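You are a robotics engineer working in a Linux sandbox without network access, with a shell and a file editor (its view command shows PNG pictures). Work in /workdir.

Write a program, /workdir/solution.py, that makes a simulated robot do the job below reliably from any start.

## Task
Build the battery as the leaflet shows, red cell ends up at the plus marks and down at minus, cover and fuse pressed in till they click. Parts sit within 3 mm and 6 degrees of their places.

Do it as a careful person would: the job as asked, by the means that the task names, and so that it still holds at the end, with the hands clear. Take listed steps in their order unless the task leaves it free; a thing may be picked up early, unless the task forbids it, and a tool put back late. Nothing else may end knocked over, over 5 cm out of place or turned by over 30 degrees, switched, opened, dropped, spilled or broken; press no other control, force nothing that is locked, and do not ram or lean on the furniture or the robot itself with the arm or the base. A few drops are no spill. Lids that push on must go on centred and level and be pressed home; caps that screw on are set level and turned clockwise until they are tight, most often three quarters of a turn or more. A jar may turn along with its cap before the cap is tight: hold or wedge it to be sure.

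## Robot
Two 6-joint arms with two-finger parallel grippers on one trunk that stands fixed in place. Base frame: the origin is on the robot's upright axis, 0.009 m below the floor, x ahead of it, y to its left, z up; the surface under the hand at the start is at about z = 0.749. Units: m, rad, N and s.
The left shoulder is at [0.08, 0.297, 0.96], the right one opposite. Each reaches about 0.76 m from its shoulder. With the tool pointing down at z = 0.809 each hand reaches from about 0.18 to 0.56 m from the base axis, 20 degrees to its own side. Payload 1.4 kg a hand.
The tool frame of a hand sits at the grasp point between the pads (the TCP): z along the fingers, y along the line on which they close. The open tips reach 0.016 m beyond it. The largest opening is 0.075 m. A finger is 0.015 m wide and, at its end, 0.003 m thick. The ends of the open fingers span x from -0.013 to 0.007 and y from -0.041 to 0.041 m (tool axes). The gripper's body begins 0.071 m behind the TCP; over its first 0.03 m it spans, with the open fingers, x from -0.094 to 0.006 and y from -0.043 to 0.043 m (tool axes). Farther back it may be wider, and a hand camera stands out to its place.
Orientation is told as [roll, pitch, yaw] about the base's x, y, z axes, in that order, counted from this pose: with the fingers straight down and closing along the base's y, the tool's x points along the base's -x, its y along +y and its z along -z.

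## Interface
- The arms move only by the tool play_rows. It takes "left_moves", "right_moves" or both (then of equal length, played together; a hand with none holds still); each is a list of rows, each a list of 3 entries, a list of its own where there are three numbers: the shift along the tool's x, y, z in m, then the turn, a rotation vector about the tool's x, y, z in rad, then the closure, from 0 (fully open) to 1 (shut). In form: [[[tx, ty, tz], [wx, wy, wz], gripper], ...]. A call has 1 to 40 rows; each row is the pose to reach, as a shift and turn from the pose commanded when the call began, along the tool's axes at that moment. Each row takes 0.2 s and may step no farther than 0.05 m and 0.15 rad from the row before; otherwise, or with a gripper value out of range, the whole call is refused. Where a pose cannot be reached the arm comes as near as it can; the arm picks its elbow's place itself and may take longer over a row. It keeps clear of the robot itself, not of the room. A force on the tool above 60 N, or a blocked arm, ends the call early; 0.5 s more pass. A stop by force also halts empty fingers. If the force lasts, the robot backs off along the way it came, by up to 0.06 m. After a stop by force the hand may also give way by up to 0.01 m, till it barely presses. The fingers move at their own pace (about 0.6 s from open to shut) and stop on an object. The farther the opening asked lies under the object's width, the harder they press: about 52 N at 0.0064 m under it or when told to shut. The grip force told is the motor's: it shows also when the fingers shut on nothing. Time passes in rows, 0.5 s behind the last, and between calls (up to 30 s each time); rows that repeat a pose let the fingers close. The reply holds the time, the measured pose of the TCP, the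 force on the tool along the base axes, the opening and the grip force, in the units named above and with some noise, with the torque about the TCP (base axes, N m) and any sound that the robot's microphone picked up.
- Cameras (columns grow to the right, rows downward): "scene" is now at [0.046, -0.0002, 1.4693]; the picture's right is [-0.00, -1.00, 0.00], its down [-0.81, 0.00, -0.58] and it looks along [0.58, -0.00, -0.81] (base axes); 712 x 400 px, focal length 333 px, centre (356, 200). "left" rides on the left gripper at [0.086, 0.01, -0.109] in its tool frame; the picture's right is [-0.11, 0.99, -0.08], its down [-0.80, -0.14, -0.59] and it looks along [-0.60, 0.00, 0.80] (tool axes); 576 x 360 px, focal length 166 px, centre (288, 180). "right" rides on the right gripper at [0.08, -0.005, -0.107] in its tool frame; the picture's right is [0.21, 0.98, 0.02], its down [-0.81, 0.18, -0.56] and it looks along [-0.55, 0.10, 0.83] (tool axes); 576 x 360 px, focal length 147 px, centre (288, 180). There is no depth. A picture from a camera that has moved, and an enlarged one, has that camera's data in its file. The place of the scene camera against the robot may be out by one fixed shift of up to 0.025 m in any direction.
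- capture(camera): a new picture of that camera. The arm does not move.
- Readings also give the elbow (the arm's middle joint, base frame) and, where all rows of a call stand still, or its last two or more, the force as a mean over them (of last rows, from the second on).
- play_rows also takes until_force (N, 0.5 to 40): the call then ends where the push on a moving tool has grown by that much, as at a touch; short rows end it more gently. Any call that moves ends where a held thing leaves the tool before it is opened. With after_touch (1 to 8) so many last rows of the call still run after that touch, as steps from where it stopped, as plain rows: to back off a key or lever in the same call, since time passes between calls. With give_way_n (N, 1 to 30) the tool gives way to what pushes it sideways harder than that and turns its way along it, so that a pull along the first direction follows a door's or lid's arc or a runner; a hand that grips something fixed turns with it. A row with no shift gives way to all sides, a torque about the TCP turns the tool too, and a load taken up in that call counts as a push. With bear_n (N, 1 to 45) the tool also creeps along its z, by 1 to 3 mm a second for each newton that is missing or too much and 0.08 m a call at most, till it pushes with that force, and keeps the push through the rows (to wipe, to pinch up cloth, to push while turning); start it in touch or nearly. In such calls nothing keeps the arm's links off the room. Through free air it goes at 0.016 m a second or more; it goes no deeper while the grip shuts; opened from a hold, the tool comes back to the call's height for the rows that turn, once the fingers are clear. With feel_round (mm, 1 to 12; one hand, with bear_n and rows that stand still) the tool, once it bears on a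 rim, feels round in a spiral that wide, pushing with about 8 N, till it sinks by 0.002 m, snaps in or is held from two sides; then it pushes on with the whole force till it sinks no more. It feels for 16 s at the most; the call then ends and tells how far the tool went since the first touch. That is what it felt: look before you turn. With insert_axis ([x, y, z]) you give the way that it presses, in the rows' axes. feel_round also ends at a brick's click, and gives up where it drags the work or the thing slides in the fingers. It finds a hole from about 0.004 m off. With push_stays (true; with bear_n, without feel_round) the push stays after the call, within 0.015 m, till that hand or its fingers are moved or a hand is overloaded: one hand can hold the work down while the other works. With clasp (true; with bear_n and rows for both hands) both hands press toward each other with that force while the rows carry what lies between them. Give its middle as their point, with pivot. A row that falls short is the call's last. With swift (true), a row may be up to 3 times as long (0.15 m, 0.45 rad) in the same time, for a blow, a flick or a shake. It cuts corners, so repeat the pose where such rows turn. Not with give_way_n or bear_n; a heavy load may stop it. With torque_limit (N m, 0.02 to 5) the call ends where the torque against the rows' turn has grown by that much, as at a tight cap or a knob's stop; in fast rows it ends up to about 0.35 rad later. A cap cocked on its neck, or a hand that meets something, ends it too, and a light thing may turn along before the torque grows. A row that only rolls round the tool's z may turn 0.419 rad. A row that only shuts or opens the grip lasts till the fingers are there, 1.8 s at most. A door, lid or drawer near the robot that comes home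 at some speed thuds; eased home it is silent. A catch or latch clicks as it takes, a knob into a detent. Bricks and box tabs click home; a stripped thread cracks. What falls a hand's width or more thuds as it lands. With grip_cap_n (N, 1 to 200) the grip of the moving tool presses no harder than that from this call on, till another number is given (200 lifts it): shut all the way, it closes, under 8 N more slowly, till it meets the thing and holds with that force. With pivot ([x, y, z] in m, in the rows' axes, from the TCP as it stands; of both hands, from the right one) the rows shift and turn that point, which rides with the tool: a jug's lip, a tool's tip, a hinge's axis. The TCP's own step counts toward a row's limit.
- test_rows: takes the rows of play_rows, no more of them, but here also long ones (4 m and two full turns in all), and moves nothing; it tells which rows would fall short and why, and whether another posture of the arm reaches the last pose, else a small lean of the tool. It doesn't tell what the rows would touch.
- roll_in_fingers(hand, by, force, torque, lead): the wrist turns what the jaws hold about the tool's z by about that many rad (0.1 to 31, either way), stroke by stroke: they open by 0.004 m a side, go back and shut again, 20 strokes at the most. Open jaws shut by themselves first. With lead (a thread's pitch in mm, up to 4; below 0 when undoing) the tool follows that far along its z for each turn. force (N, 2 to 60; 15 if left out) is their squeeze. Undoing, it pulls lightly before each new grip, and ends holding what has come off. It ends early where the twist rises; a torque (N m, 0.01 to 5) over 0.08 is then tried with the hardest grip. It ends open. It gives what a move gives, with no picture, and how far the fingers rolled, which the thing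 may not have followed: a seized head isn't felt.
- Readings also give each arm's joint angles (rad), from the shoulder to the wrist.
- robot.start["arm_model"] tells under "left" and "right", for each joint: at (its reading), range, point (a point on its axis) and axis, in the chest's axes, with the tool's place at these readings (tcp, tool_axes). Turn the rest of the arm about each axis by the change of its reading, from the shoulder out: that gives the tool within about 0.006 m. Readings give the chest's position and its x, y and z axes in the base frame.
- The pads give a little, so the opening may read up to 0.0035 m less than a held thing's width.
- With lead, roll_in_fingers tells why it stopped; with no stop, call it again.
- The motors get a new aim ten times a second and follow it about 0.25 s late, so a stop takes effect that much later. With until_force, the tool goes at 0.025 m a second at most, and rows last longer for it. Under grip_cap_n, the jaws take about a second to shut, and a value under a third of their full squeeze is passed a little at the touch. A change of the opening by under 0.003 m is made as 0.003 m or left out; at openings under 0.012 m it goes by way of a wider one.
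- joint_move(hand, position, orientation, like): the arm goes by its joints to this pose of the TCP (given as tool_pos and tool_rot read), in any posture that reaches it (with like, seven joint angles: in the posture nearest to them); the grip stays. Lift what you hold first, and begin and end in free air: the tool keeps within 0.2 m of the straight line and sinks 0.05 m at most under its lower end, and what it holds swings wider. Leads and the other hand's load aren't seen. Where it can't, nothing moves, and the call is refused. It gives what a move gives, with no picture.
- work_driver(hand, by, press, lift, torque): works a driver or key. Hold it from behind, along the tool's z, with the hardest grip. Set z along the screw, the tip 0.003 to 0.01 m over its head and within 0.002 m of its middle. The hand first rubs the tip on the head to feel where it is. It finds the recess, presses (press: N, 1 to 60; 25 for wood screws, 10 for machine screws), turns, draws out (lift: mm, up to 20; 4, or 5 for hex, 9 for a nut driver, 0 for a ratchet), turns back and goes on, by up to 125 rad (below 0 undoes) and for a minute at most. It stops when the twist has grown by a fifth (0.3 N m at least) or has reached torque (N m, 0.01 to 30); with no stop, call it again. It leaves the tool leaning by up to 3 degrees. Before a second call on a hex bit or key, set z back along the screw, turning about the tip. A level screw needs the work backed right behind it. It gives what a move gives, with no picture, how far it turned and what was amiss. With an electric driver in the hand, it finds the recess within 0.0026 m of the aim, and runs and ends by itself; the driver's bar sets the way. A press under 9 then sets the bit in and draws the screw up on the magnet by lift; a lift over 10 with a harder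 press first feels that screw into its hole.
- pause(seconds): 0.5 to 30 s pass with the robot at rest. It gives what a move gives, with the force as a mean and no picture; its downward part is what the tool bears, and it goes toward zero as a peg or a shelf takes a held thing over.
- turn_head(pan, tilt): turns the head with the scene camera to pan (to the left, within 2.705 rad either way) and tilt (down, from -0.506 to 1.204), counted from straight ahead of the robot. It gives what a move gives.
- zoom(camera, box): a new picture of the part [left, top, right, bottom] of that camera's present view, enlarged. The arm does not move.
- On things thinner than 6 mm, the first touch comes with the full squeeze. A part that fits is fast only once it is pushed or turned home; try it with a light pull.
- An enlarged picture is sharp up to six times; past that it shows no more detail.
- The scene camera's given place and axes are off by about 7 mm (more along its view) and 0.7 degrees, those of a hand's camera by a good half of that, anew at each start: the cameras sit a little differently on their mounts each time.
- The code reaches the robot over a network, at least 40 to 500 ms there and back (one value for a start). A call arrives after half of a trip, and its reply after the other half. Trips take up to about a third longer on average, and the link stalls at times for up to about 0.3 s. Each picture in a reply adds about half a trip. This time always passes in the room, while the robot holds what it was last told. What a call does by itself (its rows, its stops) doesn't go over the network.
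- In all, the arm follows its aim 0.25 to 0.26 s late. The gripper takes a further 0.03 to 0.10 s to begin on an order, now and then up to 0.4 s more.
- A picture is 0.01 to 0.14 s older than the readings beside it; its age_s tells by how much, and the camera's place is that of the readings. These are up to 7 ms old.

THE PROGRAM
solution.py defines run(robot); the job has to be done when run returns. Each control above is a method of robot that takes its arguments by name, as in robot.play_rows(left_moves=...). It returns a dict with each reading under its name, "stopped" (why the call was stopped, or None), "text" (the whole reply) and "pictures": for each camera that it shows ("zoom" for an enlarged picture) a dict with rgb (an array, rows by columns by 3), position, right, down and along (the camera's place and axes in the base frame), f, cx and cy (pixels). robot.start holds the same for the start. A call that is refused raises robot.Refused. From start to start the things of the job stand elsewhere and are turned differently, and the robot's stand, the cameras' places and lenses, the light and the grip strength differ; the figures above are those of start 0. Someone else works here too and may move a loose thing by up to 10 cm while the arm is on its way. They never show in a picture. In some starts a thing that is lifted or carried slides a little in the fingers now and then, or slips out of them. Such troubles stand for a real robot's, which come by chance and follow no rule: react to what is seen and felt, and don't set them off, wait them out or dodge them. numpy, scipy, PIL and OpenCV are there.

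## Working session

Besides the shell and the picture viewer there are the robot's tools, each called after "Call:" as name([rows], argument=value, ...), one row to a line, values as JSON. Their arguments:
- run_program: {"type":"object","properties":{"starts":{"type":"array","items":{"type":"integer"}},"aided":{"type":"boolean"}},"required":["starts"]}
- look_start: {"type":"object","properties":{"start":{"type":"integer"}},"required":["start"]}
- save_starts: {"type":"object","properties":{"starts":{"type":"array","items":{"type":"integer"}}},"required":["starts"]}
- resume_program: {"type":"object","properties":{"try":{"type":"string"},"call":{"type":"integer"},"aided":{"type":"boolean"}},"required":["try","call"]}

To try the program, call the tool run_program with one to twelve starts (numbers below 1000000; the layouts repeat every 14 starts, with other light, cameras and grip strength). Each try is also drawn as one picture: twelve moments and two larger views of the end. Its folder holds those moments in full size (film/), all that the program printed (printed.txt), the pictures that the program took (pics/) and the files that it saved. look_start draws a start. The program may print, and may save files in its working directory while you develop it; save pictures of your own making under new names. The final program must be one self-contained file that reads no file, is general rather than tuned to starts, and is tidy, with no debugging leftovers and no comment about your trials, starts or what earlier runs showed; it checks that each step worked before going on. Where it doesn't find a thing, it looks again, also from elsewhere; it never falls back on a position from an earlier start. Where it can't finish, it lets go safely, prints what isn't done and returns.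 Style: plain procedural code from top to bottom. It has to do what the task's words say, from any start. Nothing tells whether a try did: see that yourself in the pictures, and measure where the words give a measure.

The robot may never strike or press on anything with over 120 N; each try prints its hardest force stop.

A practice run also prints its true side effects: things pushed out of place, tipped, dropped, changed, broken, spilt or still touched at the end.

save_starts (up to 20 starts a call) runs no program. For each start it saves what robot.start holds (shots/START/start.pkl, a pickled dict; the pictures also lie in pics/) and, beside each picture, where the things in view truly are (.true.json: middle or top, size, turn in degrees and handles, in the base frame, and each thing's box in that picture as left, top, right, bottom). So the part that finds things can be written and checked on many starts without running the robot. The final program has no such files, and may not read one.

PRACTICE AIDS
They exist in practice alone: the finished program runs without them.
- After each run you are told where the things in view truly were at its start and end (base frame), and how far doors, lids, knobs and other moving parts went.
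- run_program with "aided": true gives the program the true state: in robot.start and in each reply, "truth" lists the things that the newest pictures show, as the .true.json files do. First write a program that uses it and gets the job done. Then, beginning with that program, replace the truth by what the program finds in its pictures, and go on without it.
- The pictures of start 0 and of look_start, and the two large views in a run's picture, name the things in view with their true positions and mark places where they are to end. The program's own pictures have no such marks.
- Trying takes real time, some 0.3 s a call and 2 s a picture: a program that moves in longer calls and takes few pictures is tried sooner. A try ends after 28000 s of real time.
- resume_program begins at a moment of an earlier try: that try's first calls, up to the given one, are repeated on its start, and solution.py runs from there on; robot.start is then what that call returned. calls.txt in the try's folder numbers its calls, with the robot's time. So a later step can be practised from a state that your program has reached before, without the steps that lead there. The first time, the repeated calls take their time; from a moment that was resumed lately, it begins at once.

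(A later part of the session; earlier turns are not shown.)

Call:
run_program(starts=[266,267,268,269,270,271,273,274,275,277,278,279])

```text
start 266: the program ran to its end; ended at 1014 s after 682 calls; force stops 0; side effects: none; picture: runs/065_start266/film.png
truly, at the start (base frame, m): battery cell middle [0.455, 0.061, 0.795], turned -118.0 degrees; battery cell middle [0.459, 0.144, 0.795], turned 114.0 degrees; battery cell middle [0.44, 0.176, 0.795], turned 150.0 degrees; battery cell middle [0.445, 0.28, 0.795], turned -72.0 degrees; battery cell middle [0.497, 0.063, 0.795], turned 76.0 degrees; battery cell middle [0.485, 0.19, 0.795], turned 96.0 degrees; battery cell middle [0.496, 0.226, 0.795], turned -162.0 degrees; battery cell middle [0.558, 0.103, 0.795], turned 46.0 degrees; battery cell middle [0.53, 0.146, 0.795], turned -35.0 degrees; battery cell middle [0.579, 0.21, 0.795], turned -20.0 degrees; cell spacer middle [0.608, -0.187, 0.779], turned 86.0 degrees; contact board middle [0.688, -0.174, 0.776], turned 103.0 degrees; battery cover middle [0.673, 0.205, 0.802], turned 95.0 degrees; blade fuse middle [0.501, -0.153, 0.764], turned -149.0 degrees; blue t-shirt middle [0.507, 0.489, 0.781], its own corners (two of the hem, then the upper outer ends) [[0.431, 0.472, 0.751], [0.501, 0.491, 0.751], [0.57, 0.395, 0.75], [0.444, 0.557, 0.75]], the middle of its top edge [0.594, 0.475, 0.754], 20% lying open; battery base middle [0.593, 0.003, 0.775], turned -83.0 degrees
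truly, at the end (base frame, m): battery cell middle [0.585, 0.043, 0.8], turned -97.0 degrees; battery cell middle [0.618, -0.045, 0.8], turned 76.0 degrees; battery cell middle [0.593, -0.026, 0.8], turned 112.0 degrees; battery cell middle [0.59, -0.003, 0.8], turned -65.0 degrees; battery cell middle [0.587, 0.02, 0.8], turned 75.0 degrees; battery cell middle [0.596, -0.048, 0.8], turned -4.0 degrees; battery cell middle [0.613, 0.0, 0.8], turned -93.0 degrees; battery cell middle [0.61, 0.023, 0.8], turned -42.0 degrees; cell spacer middle [0.601, -0.001, 0.835], turned 97.0 degrees; battery cover middle [0.601, -0.001, 0.821], turned 97.0 degrees; blade fuse middle [0.601, -0.001, 0.864], turned 95.0 degrees; blue t-shirt middle [0.507, 0.489, 0.781], its own corners (two of the hem, then the upper outer ends) [[0.431, 0.472, 0.751], [0.501, 0.491, 0.751], [0.57, 0.395, 0.75], [0.444, 0.557, 0.75]], the middle of its top edge [0.594, 0.475, 0.754], 20% lying open; folded blue t-shirt middle [0.614, -0.471, 0.801], turned -83.0 degrees; folded blue t-shirt middle [0.615, -0.47, 0.78], turned -82.0 degrees; folded blue t-shirt middle [0.62, -0.477, 0.759], turned -85.0 degrees
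The battery is built.

start 267: the program ran to its end; ended at 1231 s after 778 calls; force stops 0; side effects: none; picture: runs/065_start267/film.png
truly, at the start (base frame, m): battery cell middle [0.453, 0.036, 0.781], turned -130.0 degrees; battery cell middle [0.449, 0.084, 0.781], turned 88.0 degrees; battery cell middle [0.431, 0.15, 0.781], turned 85.0 degrees; battery cell middle [0.441, 0.204, 0.781], turned 71.0 degrees; battery cell middle [0.484, -0.001, 0.781], turned -34.0 degrees; battery cell middle [0.492, 0.089, 0.781], turned -61.0 degrees; battery cell middle [0.485, 0.159, 0.781], turned 67.0 degrees; battery cell middle [0.53, 0.022, 0.781], turned -160.0 degrees; battery cell middle [0.534, 0.092, 0.781], turned 65.0 degrees; battery cell middle [0.53, 0.139, 0.781], turned 161.0 degrees; cell spacer middle [0.565, -0.222, 0.766], turned -85.0 degrees; contact board middle [0.658, -0.231, 0.761], turned -59.0 degrees; battery cover middle [0.626, 0.078, 0.775], turned 94.0 degrees; blade fuse middle [0.459, -0.202, 0.752], turned -109.0 degrees; blue t-shirt middle [0.495, 0.44, 0.77], its own corners (two of the hem, then the upper outer ends) [[0.419, 0.425, 0.74], [0.49, 0.442, 0.74], [0.555, 0.344, 0.74], [0.435, 0.51, 0.74]], the middle of its top edge [0.582, 0.424, 0.744], 20% lying open; battery base middle [0.568, -0.049, 0.762], turned -85.0 degrees
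truly, at the end (base frame, m): battery cell middle [0.589, -0.074, 0.785], turned 174.0 degrees; battery cell middle [0.564, -0.034, 0.785], turned 63.0 degrees; battery cell middle [0.567, -0.076, 0.785], turned 58.0 degrees; battery cell middle [0.569, -0.097, 0.785], turned -59.0 degrees; battery cell middle [0.585, -0.032, 0.785], turned -44.0 degrees; battery cell middle [0.59, -0.095, 0.785], turned -98.0 degrees; battery cell middle [0.566, -0.055, 0.785], turned 38.0 degrees; battery cell middle [0.587, -0.053, 0.785], turned 26.0 degrees; battery cell middle [0.562, -0.013, 0.785], turned 137.0 degrees; cell spacer middle [0.576, -0.054, 0.817], turned -85.0 degrees; contact board middle [0.576, -0.054, 0.824], turned 95.0 degrees; battery cover middle [0.576, -0.054, 0.804], turned 95.0 degrees; blade fuse middle [0.576, -0.054, 0.844], turned 93.0 degrees; blue t-shirt middle [0.495, 0.44, 0.77], its own corners (two of the hem, then the upper outer ends) [[0.419, 0.425, 0.74], [0.49, 0.442, 0.74], [0.555, 0.344, 0.74], [0.435, 0.51, 0.74]], the middle of its top edge [0.582, 0.424, 0.744], 20% lying open; folded blue t-shirt middle [0.576, -0.523, 0.79], turned -85.0 degrees; folded blue t-shirt middle [0.577, -0.522, 0.769], turned -83.0 degrees
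The cell did not go in.
The cell did not go in.
The battery is built.

start 268: the program ran to its end; ended at 991 s after 642 calls; force stops 0; side effects: none; picture: runs/065_start268/film.png
truly, at the start (base frame, m): battery cell middle [0.461, -0.01, 0.779], turned -165.0 degrees; battery cell middle [0.444, 0.147, 0.779], turned 123.0 degrees; battery cell middle [0.451, 0.203, 0.779], turned 13.0 degrees; battery cell middle [0.478, 0.27, 0.779], turned 51.0 degrees; battery cell middle [0.482, 0.076, 0.779], turned 97.0 degrees; battery cell middle [0.505, 0.155, 0.779], turned -74.0 degrees; battery cell middle [0.506, 0.207, 0.779], turned -78.0 degrees; battery cell middle [0.524, 0.087, 0.779], turned 53.0 degrees; battery cell middle [0.538, 0.146, 0.779], turned -25.0 degrees; battery cell middle [0.552, 0.18, 0.779], turned -162.0 degrees; cell spacer middle [0.55, -0.216, 0.763], turned 89.0 degrees; contact board middle [0.644, -0.217, 0.759], turned -91.0 degrees; battery cover middle [0.682, 0.141, 0.785], turned 82.0 degrees; blade fuse middle [0.44, -0.246, 0.748], turned -80.0 degrees; battery base middle [0.573, -0.029, 0.759], turned -91.0 degrees; battery kit board middle [0.573, -0.034, 0.757], turned -91.0 degrees
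truly, at the end (base frame, m): battery cell middle [0.588, -0.013, 0.783], turned -180.0 degrees; battery cell middle [0.587, -0.081, 0.783], turned 93.0 degrees; battery cell middle [0.565, -0.058, 0.783], turned 15.0 degrees; battery cell middle [0.565, -0.036, 0.783], turned 23.0 degrees; battery cell middle [0.588, -0.036, 0.783], turned -145.0 degrees; battery cell middle [0.588, -0.059, 0.783], turned -103.0 degrees; battery cell middle [0.588, 0.01, 0.783], turned 83.0 degrees; battery cell middle [0.565, -0.013, 0.783], turned -39.0 degrees; battery cell middle [0.565, -0.081, 0.783], turned 146.0 degrees; cell spacer middle [0.577, -0.036, 0.819], turned 89.0 degrees; contact board middle [0.576, -0.036, 0.826], turned -91.0 degrees; battery cover middle [0.576, -0.036, 0.804], turned 90.0 degrees; blade fuse middle [0.576, -0.036, 0.848], turned 89.0 degrees; folded blue t-shirt middle [0.532, -0.501, 0.785], turned -91.0 degrees; folded blue t-shirt middle [0.533, -0.5, 0.763], turned -89.0 degrees; blue t-shirt middle [0.551, 0.464, 0.764], its own corners (two of the hem, then the upper outer ends) [[0.473, 0.458, 0.734], [0.545, 0.468, 0.734], [0.601, 0.363, 0.734], [0.498, 0.541, 0.734]], the middle of its top edge [0.635, 0.44, 0.738], 20% lying open
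The battery is built.

start 269: the program ran to its end; ended at 1484 s after 882 calls; force stops 0; side effects: none; picture: runs/065_start269/film.png
truly, at the start (base frame, m): battery cell middle [0.412, -0.042, 0.789], turned -155.0 degrees; battery cell middle [0.447, 0.039, 0.789], turned -135.0 degrees; battery cell middle [0.434, 0.135, 0.789], turned -11.0 degrees; battery cell middle [0.453, 0.19, 0.789], turned 46.0 degrees; battery cell middle [0.496, -0.06, 0.789], turned -174.0 degrees; battery cell middle [0.49, 0.086, 0.789], turned -67.0 degrees; battery cell middle [0.48, 0.119, 0.789], turned -147.0 degrees; battery cell middle [0.512, -0.011, 0.789], turned -80.0 degrees; battery cell middle [0.533, 0.057, 0.789], turned -178.0 degrees; battery cell middle [0.537, 0.106, 0.789], turned -140.0 degrees; cell spacer middle [0.587, -0.264, 0.77], turned 31.0 degrees; contact board middle [0.479, -0.284, 0.77], turned 103.0 degrees; battery cover middle [0.59, 0.082, 0.783], turned 81.0 degrees; blade fuse middle [0.388, -0.263, 0.759], turned 101.0 degrees; battery base middle [0.541, -0.093, 0.769], turned -95.0 degrees; battery kit board middle [0.54, -0.098, 0.768], turned -95.0 degrees
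truly, at the end (base frame, m): battery cell middle [0.562, -0.081, 0.793], turned -175.0 degrees; battery cell middle [0.536, -0.122, 0.793], turned -34.0 degrees; battery cell middle [0.56, -0.103, 0.793], turned 1.0 degrees; battery cell middle [0.534, -0.144, 0.793], turned 43.0 degrees; battery cell middle [0.558, -0.125, 0.793], turned -150.0 degrees; battery cell middle [0.538, -0.101, 0.793], turned -165.0 degrees; battery cell middle [0.564, -0.059, 0.793], turned -53.0 degrees; battery cell middle [0.543, -0.057, 0.793], turned -157.0 degrees; cell spacer middle [0.549, -0.101, 0.827], turned 85.0 degrees; contact board middle [0.549, -0.101, 0.833], turned -95.0 degrees; battery cover middle [0.549, -0.102, 0.813], turned -95.0 degrees; blade fuse middle [0.549, -0.101, 0.854], turned 83.0 degrees; folded blue t-shirt middle [0.462, -0.561, 0.796], turned -95.0 degrees; folded blue t-shirt middle [0.464, -0.56, 0.775], turned -94.0 degrees; folded blue t-shirt middle [0.466, -0.568, 0.754], turned -97.0 degrees; blue t-shirt middle [0.558, 0.4, 0.776], its own corners (two of the hem, then the upper outer ends) [[0.48, 0.4, 0.746], [0.553, 0.404, 0.746], [0.6, 0.295, 0.746], [0.511, 0.48, 0.746]], the middle of its top edge [0.641, 0.368, 0.75], 20% lying open
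A move was stopped: stopped in row 7 (right hand): the held thing left the tool; the commanded pose is now the measured one
The cell is not in its seat.
A move was stopped: stopped in row 8 (right hand): the held thing left the tool; the commanded pose is now the measured one
The cover was not gripped.
The fuse did not go in.
The fuse did not go in.
A move was stopped: out of reach
The battery is built.

start 270: the program ran to its end; ended at 1244 s after 803 calls; force stops 0; side effects: none; picture: runs/065_start270/film.png
truly, at the start (base frame, m): battery cell middle [0.441, 0.034, 0.783], turned -91.0 degrees; battery cell middle [0.442, 0.149, 0.783], turned 138.0 degrees; battery cell middle [0.426, 0.224, 0.783], turned -42.0 degrees; battery cell middle [0.456, 0.266, 0.783], turned 61.0 degrees; battery cell middle [0.488, 0.039, 0.783], turned 176.0 degrees; battery cell middle [0.487, 0.177, 0.783], turned 145.0 degrees; battery cell middle [0.466, 0.214, 0.783], turned -11.0 degrees; battery cell middle [0.537, 0.102, 0.783], turned 132.0 degrees; battery cell middle [0.535, 0.153, 0.783], turned -78.0 degrees; battery cell middle [0.533, 0.205, 0.783], turned 164.0 degrees; cell spacer middle [0.538, -0.198, 0.767], turned 84.0 degrees; contact board middle [0.623, -0.187, 0.764], turned 102.0 degrees; battery cover middle [0.648, 0.175, 0.777], turned 11.0 degrees; blade fuse middle [0.407, -0.186, 0.74], turned -79.0 degrees; blue t-shirt middle [0.515, 0.491, 0.769], its own corners (two of the hem, then the upper outer ends) [[0.438, 0.48, 0.739], [0.51, 0.494, 0.739], [0.57, 0.392, 0.739], [0.458, 0.564, 0.739]], the middle of its top edge [0.601, 0.471, 0.743], 20% lying open; battery base middle [0.564, 0.0, 0.763], turned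 -87.0 degrees
truly, at the end (base frame, m): battery cell middle [0.559, 0.039, 0.787], turned -72.0 degrees; battery cell middle [0.581, 0.04, 0.787], turned 171.0 degrees; battery cell middle [0.562, -0.029, 0.787], turned -40.0 degrees; battery cell middle [0.56, -0.006, 0.787], turned 36.0 degrees; battery cell middle [0.585, -0.028, 0.787], turned 179.0 degrees; battery cell middle [0.563, -0.052, 0.787], turned -24.0 degrees; battery cell middle [0.584, -0.006, 0.787], turned 77.0 degrees; battery cell middle [0.583, 0.017, 0.787], turned 133.0 degrees; cell spacer middle [0.572, -0.006, 0.823], turned 93.0 degrees; contact board middle [0.572, -0.007, 0.83], turned -87.0 degrees; battery cover middle [0.572, -0.006, 0.808], turned -87.0 degrees; blade fuse middle [0.572, -0.006, 0.851], turned -87.0 degrees; blue t-shirt middle [0.515, 0.491, 0.769], its own corners (two of the hem, then the upper outer ends) [[0.438, 0.48, 0.739], [0.51, 0.494, 0.739], [0.57, 0.392, 0.739], [0.458, 0.564, 0.739]], the middle of its top edge [0.601, 0.471, 0.743], 20% lying open; folded blue t-shirt middle [0.549, -0.474, 0.789], turned -87.0 degrees; folded blue t-shirt middle [0.55, -0.473, 0.768], turned -86.0 degrees; folded blue t-shirt middle [0.554, -0.481, 0.747], turned -89.0 degrees
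The contact board did not go in.
The fuse does not lie as it seemed to.
The fuse was not gripped.
The fuse was not gripped.
The battery is built.

start 271: the program ran to its end; ended at 1034 s after 686 calls; force stops 0; side effects: none; picture: runs/065_start271/film.png
truly, at the start (base frame, m): battery cell middle [0.429, 0.009, 0.78], turned 83.0 degrees; battery cell middle [0.44, 0.082, 0.78], turned -64.0 degrees; battery cell middle [0.436, 0.133, 0.78], turned -143.0 degrees; battery cell middle [0.413, 0.173, 0.78], turned -73.0 degrees; battery cell middle [0.488, 0.06, 0.78], turned 146.0 degrees; battery cell middle [0.484, 0.111, 0.78], turned -34.0 degrees; battery cell middle [0.48, 0.162, 0.78], turned 14.0 degrees; battery cell middle [0.536, 0.037, 0.78], turned -11.0 degrees; battery cell middle [0.527, 0.118, 0.78], turned 50.0 degrees; battery cell middle [0.588, 0.095, 0.78], turned -177.0 degrees; cell spacer middle [0.559, -0.251, 0.764], turned -86.0 degrees; contact board middle [0.663, -0.246, 0.76], turned 127.0 degrees; battery cover middle [0.646, 0.141, 0.786], turned -71.0 degrees; blade fuse middle [0.451, -0.309, 0.749], turned -17.0 degrees; blue t-shirt middle [0.503, 0.425, 0.765], its own corners (two of the hem, then the upper outer ends) [[0.426, 0.413, 0.735], [0.497, 0.428, 0.735], [0.561, 0.328, 0.735], [0.444, 0.497, 0.735]], the middle of its top edge [0.589, 0.408, 0.739], 20% lying open; folded blue t-shirt middle [0.564, -0.538, 0.786], turned -86.0 degrees
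truly, at the end (base frame, m): battery cell middle [0.581, -0.048, 0.784], turned 57.0 degrees; battery cell middle [0.582, -0.07, 0.784], turned -30.0 degrees; battery cell middle [0.585, -0.115, 0.784], turned -94.0 degrees; battery cell middle [0.563, -0.117, 0.784], turned -144.0 degrees; battery cell middle [0.584, -0.093, 0.784], turned 89.0 degrees; battery cell middle [0.56, -0.071, 0.784], turned 3.0 degrees; battery cell middle [0.579, -0.025, 0.784], turned 37.0 degrees; battery cell middle [0.558, -0.049, 0.784], turned 38.0 degrees; cell spacer middle [0.571, -0.071, 0.819], turned -86.0 degrees; contact board middle [0.571, -0.071, 0.826], turned -86.0 degrees; battery cover middle [0.571, -0.071, 0.805], turned -86.0 degrees; blade fuse middle [0.571, -0.071, 0.847], turned 94.0 degrees; blue t-shirt middle [0.503, 0.425, 0.765], its own corners (two of the hem, then the upper outer ends) [[0.426, 0.413, 0.735], [0.497, 0.428, 0.735], [0.561, 0.328, 0.735], [0.444, 0.497, 0.735]], the middle of its top edge [0.589, 0.408, 0.739], 20% lying open; folded blue t-shirt middle [0.564, -0.538, 0.786], turned -86.0 degrees; folded blue t-shirt middle [0.565, -0.537, 0.765], turned -85.0 degrees; folded blue t-shirt middle [0.57, -0.545, 0.744], turned -87.0 degrees
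The cover did not go in.
The battery is built.

start 273: the program ran to its end; ended at 1265 s after 753 calls; force stops 0; side effects: none; picture: runs/065_start273/film.png
truly, at the start (base frame, m): battery cell middle [0.416, 0.003, 0.788], turned 130.0 degrees; battery cell middle [0.429, 0.034, 0.788], turned -40.0 degrees; battery cell middle [0.394, 0.086, 0.788], turned -22.0 degrees; battery cell middle [0.391, 0.237, 0.776], turned -126.0 degrees; battery cell middle [0.461, 0.032, 0.788], turned -7.0 degrees; battery cell middle [0.436, 0.077, 0.788], turned -127.0 degrees; battery cell middle [0.468, 0.113, 0.788], turned 148.0 degrees; battery cell middle [0.487, 0.002, 0.788], turned -38.0 degrees; battery cell middle [0.506, 0.06, 0.788], turned -137.0 degrees; battery cell middle [0.503, 0.112, 0.788], turned -141.0 degrees; cell spacer middle [0.5, -0.279, 0.768], turned -179.0 degrees; contact board middle [0.61, -0.294, 0.766], turned 102.0 degrees; battery cover middle [0.586, 0.107, 0.782], turned -68.0 degrees; blade fuse middle [0.444, -0.224, 0.757], turned 100.0 degrees; blue t-shirt middle [0.482, 0.397, 0.774], its own corners (two of the hem, then the upper outer ends) [[0.405, 0.386, 0.744], [0.476, 0.4, 0.744], [0.538, 0.299, 0.743], [0.424, 0.47, 0.743]], the middle of its top edge [0.568, 0.378, 0.747], 20% lying open; folded blue t-shirt middle [0.528, -0.567, 0.794], turned -87.0 degrees
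truly, at the end (base frame, m): battery cell middle [0.553, -0.078, 0.792], turned 104.0 degrees; battery cell middle [0.53, -0.079, 0.792], turned -67.0 degrees; battery cell middle [0.556, -0.146, 0.792], turned 14.0 degrees; battery cell middle [0.529, -0.056, 0.792], turned -149.0 degrees; battery cell middle [0.531, -0.102, 0.792], turned -5.0 degrees; battery cell middle [0.551, -0.055, 0.792], turned -78.0 degrees; battery cell middle [0.533, -0.147, 0.792], turned 98.0 degrees; battery cell middle [0.532, -0.124, 0.792], turned -52.0 degrees; battery cell middle [0.553, -0.1, 0.792], turned -90.0 degrees; battery cell middle [0.555, -0.123, 0.792], turned -152.0 degrees; cell spacer middle [0.542, -0.101, 0.828], turned -87.0 degrees; contact board middle [0.542, -0.102, 0.834], turned -87.0 degrees; battery cover middle [0.542, -0.101, 0.813], turned 93.0 degrees; blade fuse middle [0.542, -0.101, 0.856], turned 93.0 degrees; blue t-shirt middle [0.482, 0.397, 0.774], its own corners (two of the hem, then the upper outer ends) [[0.405, 0.386, 0.744], [0.476, 0.4, 0.744], [0.538, 0.299, 0.743], [0.424, 0.47, 0.743]], the middle of its top edge [0.568, 0.378, 0.747], 20% lying open; folded blue t-shirt middle [0.528, -0.567, 0.794], turned -87.0 degrees
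A move was stopped: stopped in row 7 (right hand): the held thing left the tool; the commanded pose is now the measured one
The cell is not in its seat.
A move was stopped: stopped in row 8 (left hand): the held thing left the tool; the commanded pose is now the measured one
The cover was not gripped.
A move was stopped: stopped in row 5 (left hand): the held thing left the tool; the commanded pose is now the measured one
The battery is built.

start 274: the program ran to its end; ended at 1231 s after 684 calls; force stops 0; side effects: none; picture: runs/065_start274/film.png
truly, at the start (base frame, m): battery cell middle [0.38, -0.011, 0.781], turned -148.0 degrees; battery cell middle [0.403, 0.114, 0.781], turned 99.0 degrees; battery cell middle [0.404, 0.191, 0.781], turned 1.0 degrees; battery cell middle [0.41, 0.253, 0.781], turned -31.0 degrees; battery cell middle [0.465, -0.003, 0.781], turned 34.0 degrees; battery cell middle [0.446, 0.163, 0.781], turned 95.0 degrees; battery cell middle [0.45, 0.217, 0.781], turned -68.0 degrees; battery cell middle [0.495, 0.061, 0.781], turned -156.0 degrees; battery cell middle [0.496, 0.113, 0.781], turned 176.0 degrees; battery cell middle [0.486, 0.185, 0.781], turned 111.0 degrees; cell spacer middle [0.508, -0.229, 0.765], turned 90.0 degrees; contact board middle [0.597, -0.232, 0.761], turned 85.0 degrees; battery cover middle [0.599, 0.188, 0.775], turned 177.0 degrees; blade fuse middle [0.383, -0.293, 0.75], turned -67.0 degrees; blue t-shirt middle [0.495, 0.451, 0.766], its own corners (two of the hem, then the upper outer ends) [[0.417, 0.445, 0.736], [0.49, 0.454, 0.736], [0.545, 0.349, 0.736], [0.442, 0.527, 0.736]], the middle of its top edge [0.58, 0.426, 0.74], 20% lying open; folded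 blue t-shirt middle [0.475, -0.514, 0.787], turned -91.0 degrees
truly, at the end (base frame, m): battery cell middle [0.537, -0.029, 0.785], turned -165.0 degrees; battery cell middle [0.538, -0.006, 0.785], turned 112.0 degrees; battery cell middle [0.514, -0.074, 0.785], turned 2.0 degrees; battery cell middle [0.514, -0.097, 0.785], turned -60.0 degrees; battery cell middle [0.537, -0.075, 0.785], turned -11.0 degrees; battery cell middle [0.514, -0.028, 0.785], turned 79.0 degrees; battery cell middle [0.514, -0.051, 0.785], turned -99.0 degrees; battery cell middle [0.536, -0.097, 0.785], turned -112.0 degrees; battery cell middle [0.537, -0.052, 0.785], turned 116.0 degrees; cell spacer middle [0.526, -0.052, 0.82], turned 89.0 degrees; contact board middle [0.525, -0.052, 0.827], turned 89.0 degrees; battery cover middle [0.526, -0.051, 0.806], turned 89.0 degrees; blade fuse middle [0.526, -0.051, 0.849], turned 89.0 degrees; folded blue t-shirt middle [0.475, -0.514, 0.787], turned -91.0 degrees; folded blue t-shirt middle [0.476, -0.514, 0.766], turned -89.0 degrees; blue t-shirt middle [0.495, 0.451, 0.766], its own corners (two of the hem, then the upper outer ends) [[0.417, 0.445, 0.736], [0.49, 0.454, 0.736], [0.545, 0.349, 0.736], [0.442, 0.527, 0.736]], the middle of its top edge [0.58, 0.426, 0.74], 20% lying open
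The battery is built.

start 275: the program ran to its end; ended at 1069 s after 679 calls; force stops 0; side effects: none; picture: runs/065_start275/film.png
truly, at the start (base frame, m): battery cell middle [0.428, -0.014, 0.791], turned 145.0 degrees; battery cell middle [0.429, 0.058, 0.791], turned -160.0 degrees; battery cell middle [0.445, 0.157, 0.791], turned -125.0 degrees; battery cell middle [0.432, 0.189, 0.791], turned 80.0 degrees; battery cell middle [0.485, 0.048, 0.791], turned 112.0 degrees; battery cell middle [0.468, 0.096, 0.791], turned -22.0 degrees; battery cell middle [0.486, 0.171, 0.791], turned -93.0 degrees; battery cell middle [0.505, 0.01, 0.791], turned 50.0 degrees; battery cell middle [0.534, 0.068, 0.791], turned 111.0 degrees; battery cell middle [0.547, 0.097, 0.791], turned -2.0 degrees; cell spacer middle [0.497, -0.271, 0.775], turned 83.0 degrees; contact board middle [0.599, -0.293, 0.771], turned 129.0 degrees; battery cover middle [0.643, 0.032, 0.785], turned 101.0 degrees; blade fuse middle [0.398, -0.336, 0.76], turned 143.0 degrees; battery base middle [0.539, -0.088, 0.771], turned -97.0 degrees; battery kit board middle [0.538, -0.094, 0.769], turned -97.0 degrees
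truly, at the end (base frame, m): battery cell middle [0.559, -0.076, 0.795], turned 121.0 degrees; battery cell middle [0.562, -0.053, 0.795], turned -137.0 degrees; battery cell middle [0.537, -0.073, 0.795], turned -143.0 degrees; battery cell middle [0.534, -0.096, 0.795], turned 87.0 degrees; battery cell middle [0.554, -0.121, 0.795], turned 103.0 degrees; battery cell middle [0.551, -0.144, 0.795], turned 1.0 degrees; battery cell middle [0.54, -0.051, 0.795], turned -100.0 degrees; battery cell middle [0.557, -0.098, 0.795], turned 88.0 degrees; battery cell middle [0.531, -0.118, 0.795], turned 106.0 degrees; battery cell middle [0.529, -0.141, 0.795], turned -39.0 degrees; cell spacer middle [0.545, -0.097, 0.83], turned 83.0 degrees; contact board middle [0.545, -0.098, 0.837], turned -97.0 degrees; battery cover middle [0.546, -0.097, 0.816], turned 83.0 degrees; blade fuse middle [0.546, -0.097, 0.858], turned 83.0 degrees; folded blue t-shirt middle [0.449, -0.554, 0.797], turned -96.0 degrees; folded blue t-shirt middle [0.45, -0.553, 0.776], turned -95.0 degrees
The battery is built.

start 277: the program ran to its end; ended at 1175 s after 705 calls; force stops 0; side effects: none; picture: runs/065_start277/film.png
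truly, at the start (base frame, m): battery cell middle [0.438, -0.004, 0.791], turned -62.0 degrees; battery cell middle [0.437, 0.047, 0.791], turned -130.0 degrees; battery cell middle [0.437, 0.099, 0.791], turned -163.0 degrees; battery cell middle [0.436, 0.15, 0.791], turned -166.0 degrees; battery cell middle [0.467, -0.114, 0.791], turned -79.0 degrees; battery cell middle [0.483, 0.074, 0.791], turned 164.0 degrees; battery cell middle [0.483, 0.125, 0.791], turned 6.0 degrees; battery cell middle [0.531, -0.003, 0.791], turned -60.0 degrees; battery cell middle [0.53, 0.049, 0.791], turned -143.0 degrees; battery cell middle [0.552, 0.093, 0.791], turned 118.0 degrees; cell spacer middle [0.513, -0.294, 0.775], turned -85.0 degrees; contact board middle [0.606, -0.295, 0.771], turned 103.0 degrees; battery cover middle [0.622, 0.088, 0.785], turned -87.0 degrees; blade fuse middle [0.427, -0.195, 0.76], turned -59.0 degrees; battery base middle [0.555, -0.106, 0.771], turned -89.0 degrees; blue t-shirt middle [0.521, 0.387, 0.777], its own corners (two of the hem, then the upper outer ends) [[0.443, 0.378, 0.747], [0.515, 0.39, 0.747], [0.573, 0.286, 0.746], [0.466, 0.461, 0.746]], the middle of its top edge [0.606, 0.364, 0.751], 20% lying open
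truly, at the end (base frame, m): battery cell middle [0.572, -0.136, 0.795], turned -106.0 degrees; battery cell middle [0.572, -0.113, 0.795], turned -98.0 degrees; battery cell middle [0.572, -0.159, 0.795], turned -132.0 degrees; battery cell middle [0.549, -0.114, 0.795], turned 167.0 degrees; battery cell middle [0.571, -0.091, 0.795], turned -77.0 degrees; battery cell middle [0.549, -0.091, 0.795], turned 154.0 degrees; battery cell middle [0.571, -0.068, 0.795], turned 1.0 degrees; cell spacer middle [0.56, -0.114, 0.831], turned 91.0 degrees; contact board middle [0.56, -0.114, 0.837], turned -89.0 degrees; battery cover middle [0.56, -0.114, 0.816], turned -89.0 degrees; blade fuse middle [0.56, -0.113, 0.859], turned 90.0 degrees; blue t-shirt middle [0.521, 0.387, 0.777], its own corners (two of the hem, then the upper outer ends) [[0.443, 0.378, 0.747], [0.515, 0.39, 0.747], [0.573, 0.286, 0.746], [0.466, 0.461, 0.746]], the middle of its top edge [0.606, 0.364, 0.751], 20% lying open; folded blue t-shirt middle [0.525, -0.579, 0.797], turned -89.0 degrees; folded blue t-shirt middle [0.527, -0.578, 0.776], turned -88.0 degrees; folded blue t-shirt middle [0.53, -0.586, 0.755], turned -91.0 degrees
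A move was stopped: stopped in row 8 (right hand): the held thing left the tool; the commanded pose is now the measured one
The cell was not gripped.
A move was stopped: stopped in row 6 (right hand): the held thing left the tool; the commanded pose is now the measured one
The cell was not gripped.
The battery is built.

start 278: the program ran to its end; ended at 1238 s after 795 calls; force stops 0; side effects: none; picture: runs/065_start278/film.png
truly, at the start (base frame, m): battery cell middle [0.436, -0.081, 0.787], turned -120.0 degrees; battery cell middle [0.434, -0.013, 0.787], turned 128.0 degrees; battery cell middle [0.451, 0.056, 0.787], turned -139.0 degrees; battery cell middle [0.446, 0.15, 0.787], turned -172.0 degrees; battery cell middle [0.473, -0.064, 0.787], turned 148.0 degrees; battery cell middle [0.487, 0.053, 0.787], turned 127.0 degrees; battery cell middle [0.493, 0.101, 0.787], turned 83.0 degrees; battery cell middle [0.516, -0.068, 0.787], turned -119.0 degrees; battery cell middle [0.538, -0.003, 0.787], turned -161.0 degrees; battery cell middle [0.573, 0.047, 0.787], turned -104.0 degrees; cell spacer middle [0.588, -0.355, 0.771], turned -111.0 degrees; contact board middle [0.5, -0.336, 0.767], turned -100.0 degrees; battery cover middle [0.631, 0.001, 0.793], turned 82.0 degrees; blade fuse middle [0.401, -0.251, 0.756], turned -150.0 degrees; battery base middle [0.546, -0.157, 0.767], turned -95.0 degrees; battery kit board middle [0.546, -0.162, 0.766], turned -95.0 degrees
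truly, at the end (base frame, m): battery cell middle [0.565, -0.191, 0.791], turned -156.0 degrees; battery cell middle [0.572, -0.124, 0.791], turned 151.0 degrees; battery cell middle [0.543, -0.19, 0.791], turned -174.0 degrees; battery cell middle [0.545, -0.166, 0.791], turned 120.0 degrees; battery cell middle [0.549, -0.122, 0.791], turned 142.0 degrees; battery cell middle [0.547, -0.144, 0.791], turned 135.0 degrees; battery cell middle [0.569, -0.147, 0.791], turned 48.0 degrees; battery cell middle [0.567, -0.169, 0.791], turned -80.0 degrees; battery cell middle [0.563, -0.214, 0.791], turned -122.0 degrees; battery cell middle [0.541, -0.212, 0.791], turned -111.0 degrees; cell spacer middle [0.556, -0.168, 0.826], turned -96.0 degrees; contact board middle [0.556, -0.168, 0.833], turned -96.0 degrees; battery cover middle [0.556, -0.168, 0.812], turned 84.0 degrees; blade fuse middle [0.556, -0.167, 0.854], turned 83.0 degrees; folded blue t-shirt middle [0.468, -0.624, 0.793], turned -95.0 degrees; folded blue t-shirt middle [0.469, -0.624, 0.772], turned -94.0 degrees
The fuse is not in its seat.
The fuse did not go in.
The battery is built.

start 279: the program ran to its end; ended at 1220 s after 754 calls; force stops 0; side effects: none; picture: runs/065_start279/film.png
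truly, at the start (base frame, m): battery cell middle [0.368, 0.043, 0.755], turned -102.0 degrees; battery cell middle [0.43, 0.094, 0.791], turned 126.0 degrees; battery cell middle [0.446, 0.163, 0.791], turned -47.0 degrees; battery cell middle [0.482, 0.246, 0.791], turned 4.0 degrees; battery cell middle [0.444, 0.037, 0.791], turned 35.0 degrees; battery cell middle [0.49, 0.137, 0.791], turned 61.0 degrees; battery cell middle [0.492, 0.187, 0.791], turned 105.0 degrees; battery cell middle [0.52, 0.036, 0.791], turned -6.0 degrees; battery cell middle [0.534, 0.11, 0.791], turned -148.0 degrees; battery cell middle [0.536, 0.16, 0.791], turned 3.0 degrees; cell spacer middle [0.523, -0.197, 0.774], turned 70.0 degrees; contact board middle [0.615, -0.225, 0.772], turned 88.0 degrees; battery cover middle [0.626, 0.14, 0.785], turned 4.0 degrees; blade fuse middle [0.437, -0.257, 0.761], turned -73.0 degrees; folded blue t-shirt middle [0.498, -0.513, 0.798], turned -92.0 degrees; folded blue t-shirt middle [0.499, -0.512, 0.777], turned -91.0 degrees
truly, at the end (base frame, m): battery cell middle [0.542, -0.094, 0.795], turned 47.0 degrees; battery cell middle [0.568, -0.007, 0.795], turned 125.0 degrees; battery cell middle [0.542, -0.072, 0.795], turned -62.0 degrees; battery cell middle [0.543, -0.05, 0.795], turned -27.0 degrees; battery cell middle [0.566, -0.029, 0.795], turned 33.0 degrees; battery cell middle [0.564, -0.073, 0.795], turned 73.0 degrees; battery cell middle [0.545, -0.006, 0.795], turned 18.0 degrees; cell spacer middle [0.555, -0.051, 0.83], turned 88.0 degrees; contact board middle [0.555, -0.051, 0.836], turned 88.0 degrees; battery cover middle [0.555, -0.05, 0.815], turned -92.0 degrees; blade fuse middle [0.555, -0.051, 0.857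], turned 88.0 degrees; folded blue t-shirt middle [0.498, -0.513, 0.798], turned -92.0 degrees; folded blue t-shirt middle [0.499, -0.512, 0.777], turned -91.0 degrees; folded blue t-shirt middle [0.502, -0.519, 0.756], turned -93.0 degrees; blue t-shirt middle [0.541, 0.452, 0.778], its own corners (two of the hem, then the upper outer ends) [[0.463, 0.448, 0.748], [0.536, 0.455, 0.748], [0.588, 0.349, 0.747], [0.49, 0.529, 0.747]], the middle of its top edge [0.625, 0.425, 0.752], 20% lying open
The cell was not gripped.
The battery is built.
```

```bash
cd /workdir && ls runs | tail -15 && ls runs/065_start266 runs/065_start266/film && ls runs/065_start266/pics | tail -40 && cat runs/065_start266/printed.txt | tail -20 && wc -l solution.py
```

```text
064_start262
064_start264
064_start265
065_start266
065_start267
065_start268
065_start269
065_start270
065_start271
065_start273
065_start274
065_start275
065_start277
065_start278
065_start279
runs/065_start266:
calls.txt
film
film.png
pics
printed.txt
solution.py

runs/065_start266/film:
00_0s.png
01_34s.png
02_80s.png
03_116s.png
04_174s.png
05_247s.png
06_342s.png
07_472s.png
08_650s.png
09_766s.png
10_899s.png
11_1014s.png
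659_zoom.json
659_zoom.png
660_zoom.json
660_zoom.png
667_zoom.json
667_zoom.png
668_zoom.json
668_zoom.png
669_zoom.json
669_zoom.png
678_zoom.json
678_zoom.png
679_zoom.json
679_zoom.png
680_zoom.json
680_zoom.png
686_zoom.json
686_zoom.png
687_zoom.json
687_zoom.png
688_zoom.json
688_zoom.png
691_zoom.json
691_zoom.png
692_zoom.json
692_zoom.png
709_zoom.json
709_zoom.png
710_zoom.json
710_zoom.png
711_zoom.json
711_zoom.png
712_zoom.json
712_zoom.png
713_zoom.json
713_zoom.png
714_zoom.json
714_zoom.png
737_zoom.json
737_zoom.png
The battery is built.
2188 solution.py
```

```bash
cd /workdir && cat mont.py && sed -n 1,80p solution.py
```

```text
import sys
from PIL import Image
# usage: mont.py out cols scale files...
out,cols,sc=sys.argv[1],int(sys.argv[2]),float(sys.argv[3])
ims=[Image.open(f).convert('RGB') for f in sys.argv[4:]]
ims=[i.resize((int(i.width*sc),int(i.height*sc)),Image.LANCZOS) for i in ims]
w=max(i.width for i in ims);h=max(i.height for i in ims)
W=Image.new('RGB',(w*cols,h*((len(ims)+cols-1)//cols)))
for k,i in enumerate(ims): W.paste(i,(w*(k%cols),h*(k//cols)))
W.save(out)
"""Builds the e-bike battery of the leaflet: ten cells, spacer, contact board, cover and fuse.

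The kit board is drawn into easy reach by its handles and pushed back at the end. Its printed label
serves to calibrate the cameras and the arms. Every part is measured before it is taken, again in the
fingers, and once more in its place.

Shapes of the kit are given in its own millimetres and scaled by what is measured; all else is in
metres and radians in the base frame. A pose is a pair (position, rotation matrix).
"""
import functools
import itertools

import cv2
import numpy as np
from scipy.optimize import least_squares
from scipy.spatial import ConvexHull
from scipy.spatial.distance import cdist
from scipy.spatial.transform import Rotation

# ---------------------------------------------------------------- the robot

SIDE = {"left": 1.0, "right": -1.0}
OTHER = {"left": "right", "right": "left"}
UP = np.array([0.0, 0.0, 1.0])
DOWN = np.diag([-1.0, 1.0, -1.0])
UPPER_ARM, FOREARM, WRIST, CRANK = 0.264, 0.2523, 0.074, 0.2402
WRIST_IN_TOOL = np.array([-0.044, 0.0, -0.1663])
JOINT_LOW = np.array([-2.5, -1.5, 0.6, -1.48, -1.45, -1.98])
JOINT_HIGH = np.array([2.5, 2.0, 2.9, 1.48, 1.45, 1.98])
JOINT_STIFFNESS = np.array([80.0, 80.0, 80.0, 10.0, 10.0, 10.0])
JOINT_DROOP = np.array([0, 0.0015, 0.0038, 0, 0, 0])
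JOINT_GIVE = np.array([0, 0.0006, 0.002, 0.009, 0.016, 0])
FULL_OPENING = 0.075
WORK_HEIGHT = 0.757    # roughly; the hands' cameras measure it
TIP = np.array([0.0, 0.0, 0.017])

ARM = {}    # for each hand: its aim, its readings and its calibration
KIT = {}    # the board's pose and scale, the scene camera, and what is known of the parts


# ---------------------------------------------------------------- geometry

def rx(a):
    c, s = np.cos(a), np.sin(a)
    return np.array([[1, 0, 0], [0, c, -s], [0, s, c]])


def ry(a):
    c, s = np.cos(a), np.sin(a)
    return np.array([[c, 0, s], [0, 1, 0], [-s, 0, c]])


def rz(a):
    c, s = np.cos(a), np.sin(a)
    return np.array([[c, -s, 0], [s, c, 0], [0, 0, 1]])


def turn(vector):
    return cv2.Rodrigues(np.array(vector, float))[0]


def turn_vector(R):
    return Rotation.from_matrix(R).as_rotvec()


def norm(v):
    return float(np.linalg.norm(v))


def unit(v):
    return np.asarray(v, float) / max(norm(v), 1e-12)


def heading(v):
    return np.arctan2(v[1], v[0])


def compose(a, b):
    return a[0] + a[1] @ b[0], a[1] @ b[1]
```

View /workdir/runs/065_start266/film.png

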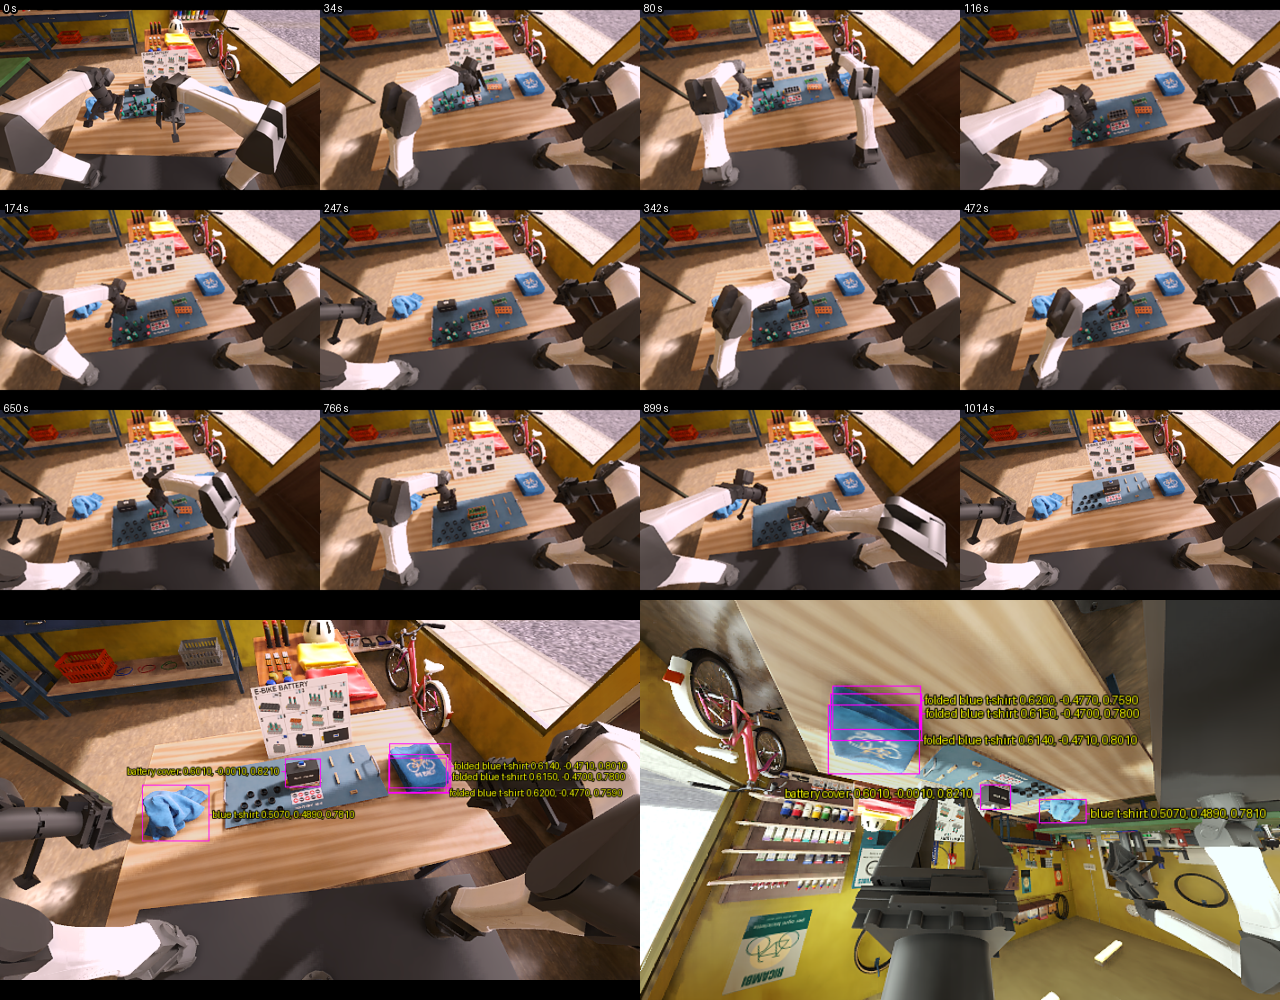

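```bash
cd /workdir && cmp solution.py runs/065_start266/solution.py && echo same && wc -l runs/065_start266/calls.txt && tail -260 runs/065_start266/calls.txt | cut -c1-170
```

```text
same
682 runs/065_start266/calls.txt
423 631.3 s play_rows
424 636.9 s play_rows
425 642.5 s play_rows
426 643.8 s play_rows
427 645.2 s play_rows
428 646.5 s play_rows
429 647.9 s play_rows
430 650.3 s play_rows
431 654.5 s play_rows
432 654.6 s zoom
433 654.7 s zoom
434 654.8 s zoom
435 655.2 s zoom
436 655.3 s zoom
437 655.5 s zoom
438 659.7 s play_rows
439 659.8 s zoom
440 659.9 s zoom
441 662.4 s play_rows
442 663.8 s play_rows
443 665.2 s play_rows
444 667.1 s play_rows
445 668.5 s play_rows
446 670.7 s play_rows
447 674.6 s play_rows
448 674.7 s zoom
449 674.8 s zoom
450 674.9 s zoom
451 677.7 s play_rows
452 677.8 s zoom
453 677.9 s zoom
454 677.9 s zoom
455 680.1 s play_rows
456 681.5 s play_rows
457 682.9 s play_rows
458 684.2 s play_rows
459 685.6 s play_rows
460 687.0 s play_rows
461 689.0 s play_rows
462 690.9 s play_rows
463 692.3 s play_rows
464 694.1 s play_rows
465 696.5 s play_rows
466 700.9 s play_rows
467 701.0 s zoom
468 701.1 s zoom
469 701.1 s zoom
470 701.8 s zoom
471 701.9 s zoom
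472 701.9 s zoom
473 702.1 s zoom
474 702.2 s zoom
475 702.3 s zoom
476 708.9 s play_rows
477 709.0 s zoom
478 709.1 s zoom
479 711.5 s play_rows
480 712.9 s play_rows
481 714.9 s play_rows
482 716.2 s play_rows
483 718.4 s play_rows
484 727.2 s play_rows
485 730.0 s play_rows
486 730.0 s zoom
487 730.1 s zoom
488 730.2 s zoom
489 733.4 s play_rows
490 733.5 s zoom
491 733.5 s zoom
492 733.6 s zoom
493 736.0 s play_rows
494 737.4 s play_rows
495 738.8 s play_rows
496 740.7 s play_rows
497 742.7 s play_rows
498 744.1 s play_rows
499 745.9 s play_rows
500 748.2 s play_rows
501 752.9 s play_rows
502 752.9 s zoom
503 753.0 s zoom
504 753.1 s zoom
505 753.9 s zoom
506 754.0 s zoom
507 754.1 s zoom
508 754.2 s zoom
509 754.3 s zoom
510 754.4 s zoom
511 759.7 s play_rows
512 759.8 s zoom
513 759.9 s zoom
514 762.4 s play_rows
515 763.8 s play_rows
516 765.7 s play_rows
517 767.1 s play_rows
518 769.2 s play_rows
519 773.7 s play_rows
520 773.7 s zoom
521 773.8 s zoom
522 773.9 s zoom
523 777.4 s play_rows
524 777.5 s zoom
525 777.6 s zoom
526 777.8 s zoom
527 780.2 s play_rows
528 781.6 s play_rows
529 783.0 s play_rows
530 784.3 s play_rows
531 785.7 s play_rows
532 787.7 s play_rows
533 790.2 s play_rows
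534 792.8 s play_rows
535 794.1 s play_rows
536 795.5 s play_rows
537 797.9 s play_rows
538 803.4 s play_rows
539 803.5 s zoom
540 803.6 s zoom
541 803.6 s zoom
542 808.5 s play_rows
543 808.6 s zoom
544 808.7 s zoom
545 810.9 s play_rows
546 812.3 s play_rows
547 814.2 s play_rows
548 815.6 s play_rows
549 817.0 s play_rows
550 818.3 s play_rows
551 819.7 s play_rows
552 821.1 s play_rows
553 822.4 s play_rows
554 823.8 s play_rows
555 825.0 s play_rows
556 827.3 s play_rows
557 831.8 s play_rows
558 832.0 s zoom
559 832.1 s zoom
560 832.2 s zoom
561 832.6 s zoom
562 832.7 s zoom
563 832.8 s zoom
564 843.7 s play_rows
565 843.8 s zoom
566 843.9 s zoom
567 846.4 s play_rows
568 847.7 s play_rows
569 849.9 s play_rows
570 851.3 s play_rows
571 853.5 s play_rows
572 856.3 s play_rows
573 856.4 s zoom
574 856.4 s zoom
575 856.5 s zoom
576 859.5 s play_rows
577 860.9 s play_rows
578 862.2 s play_rows
579 864.6 s play_rows
580 870.3 s play_rows
581 870.4 s zoom
582 870.5 s zoom
583 870.5 s zoom
584 876.2 s play_rows
585 876.3 s zoom
586 876.4 s zoom
587 878.9 s play_rows
588 880.2 s play_rows
589 881.6 s play_rows
590 883.0 s play_rows
591 885.1 s play_rows
592 894.0 s play_rows
593 895.1 s play_rows
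594 898.8 s play_rows
595 898.8 s zoom
596 898.9 s zoom
597 899.0 s zoom
598 901.7 s play_rows
599 901.8 s zoom
600 901.9 s zoom
601 902.0 s zoom
602 904.1 s play_rows
603 905.5 s play_rows
604 906.8 s play_rows
605 906.9 s zoom
606 907.0 s zoom
607 907.1 s zoom
608 909.0 s play_rows
609 910.3 s play_rows
610 911.7 s play_rows
611 913.1 s play_rows
612 914.4 s play_rows
613 915.8 s play_rows
614 915.9 s zoom
615 915.9 s zoom
616 916.0 s zoom
617 918.1 s play_rows
618 919.5 s play_rows
619 921.6 s play_rows
620 923.0 s play_rows
621 924.4 s play_rows
622 925.7 s play_rows
623 927.1 s play_rows
624 928.6 s play_rows
625 928.7 s zoom
626 928.8 s zoom
627 928.9 s zoom
628 933.0 s play_rows
629 934.4 s play_rows
630 935.7 s play_rows
631 938.1 s play_rows
632 942.6 s play_rows
633 942.6 s zoom
634 942.8 s zoom
635 942.9 s zoom
636 947.7 s play_rows
637 947.8 s zoom
638 947.9 s zoom
639 950.2 s play_rows
640 951.6 s play_rows
641 952.9 s play_rows
642 955.1 s play_rows
643 956.5 s play_rows
644 957.8 s play_rows
645 959.2 s play_rows
646 960.5 s play_rows
647 961.9 s play_rows
648 963.3 s play_rows
649 964.6 s play_rows
650 966.0 s play_rows
651 967.4 s play_rows
652 968.5 s play_rows
653 971.0 s play_rows
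654 975.4 s play_rows
655 975.5 s zoom
656 975.6 s zoom
657 975.7 s zoom
658 976.1 s zoom
659 976.2 s zoom
660 976.3 s zoom
661 980.3 s play_rows
662 982.9 s play_rows
663 984.3 s play_rows
664 985.6 s play_rows
665 987.0 s play_rows
666 988.4 s play_rows
667 989.8 s play_rows
668 991.1 s play_rows
669 992.6 s play_rows
670 994.0 s play_rows
671 995.4 s play_rows
672 996.8 s play_rows
673 998.1 s play_rows
674 999.5 s play_rows
675 1000.9 s play_rows
676 1002.4 s play_rows
677 1003.9 s play_rows
678 1005.5 s play_rows
679 1006.9 s play_rows
680 1009.5 s play_rows
681 1013.5 s play_rows
682 1013.6 s zoom
```

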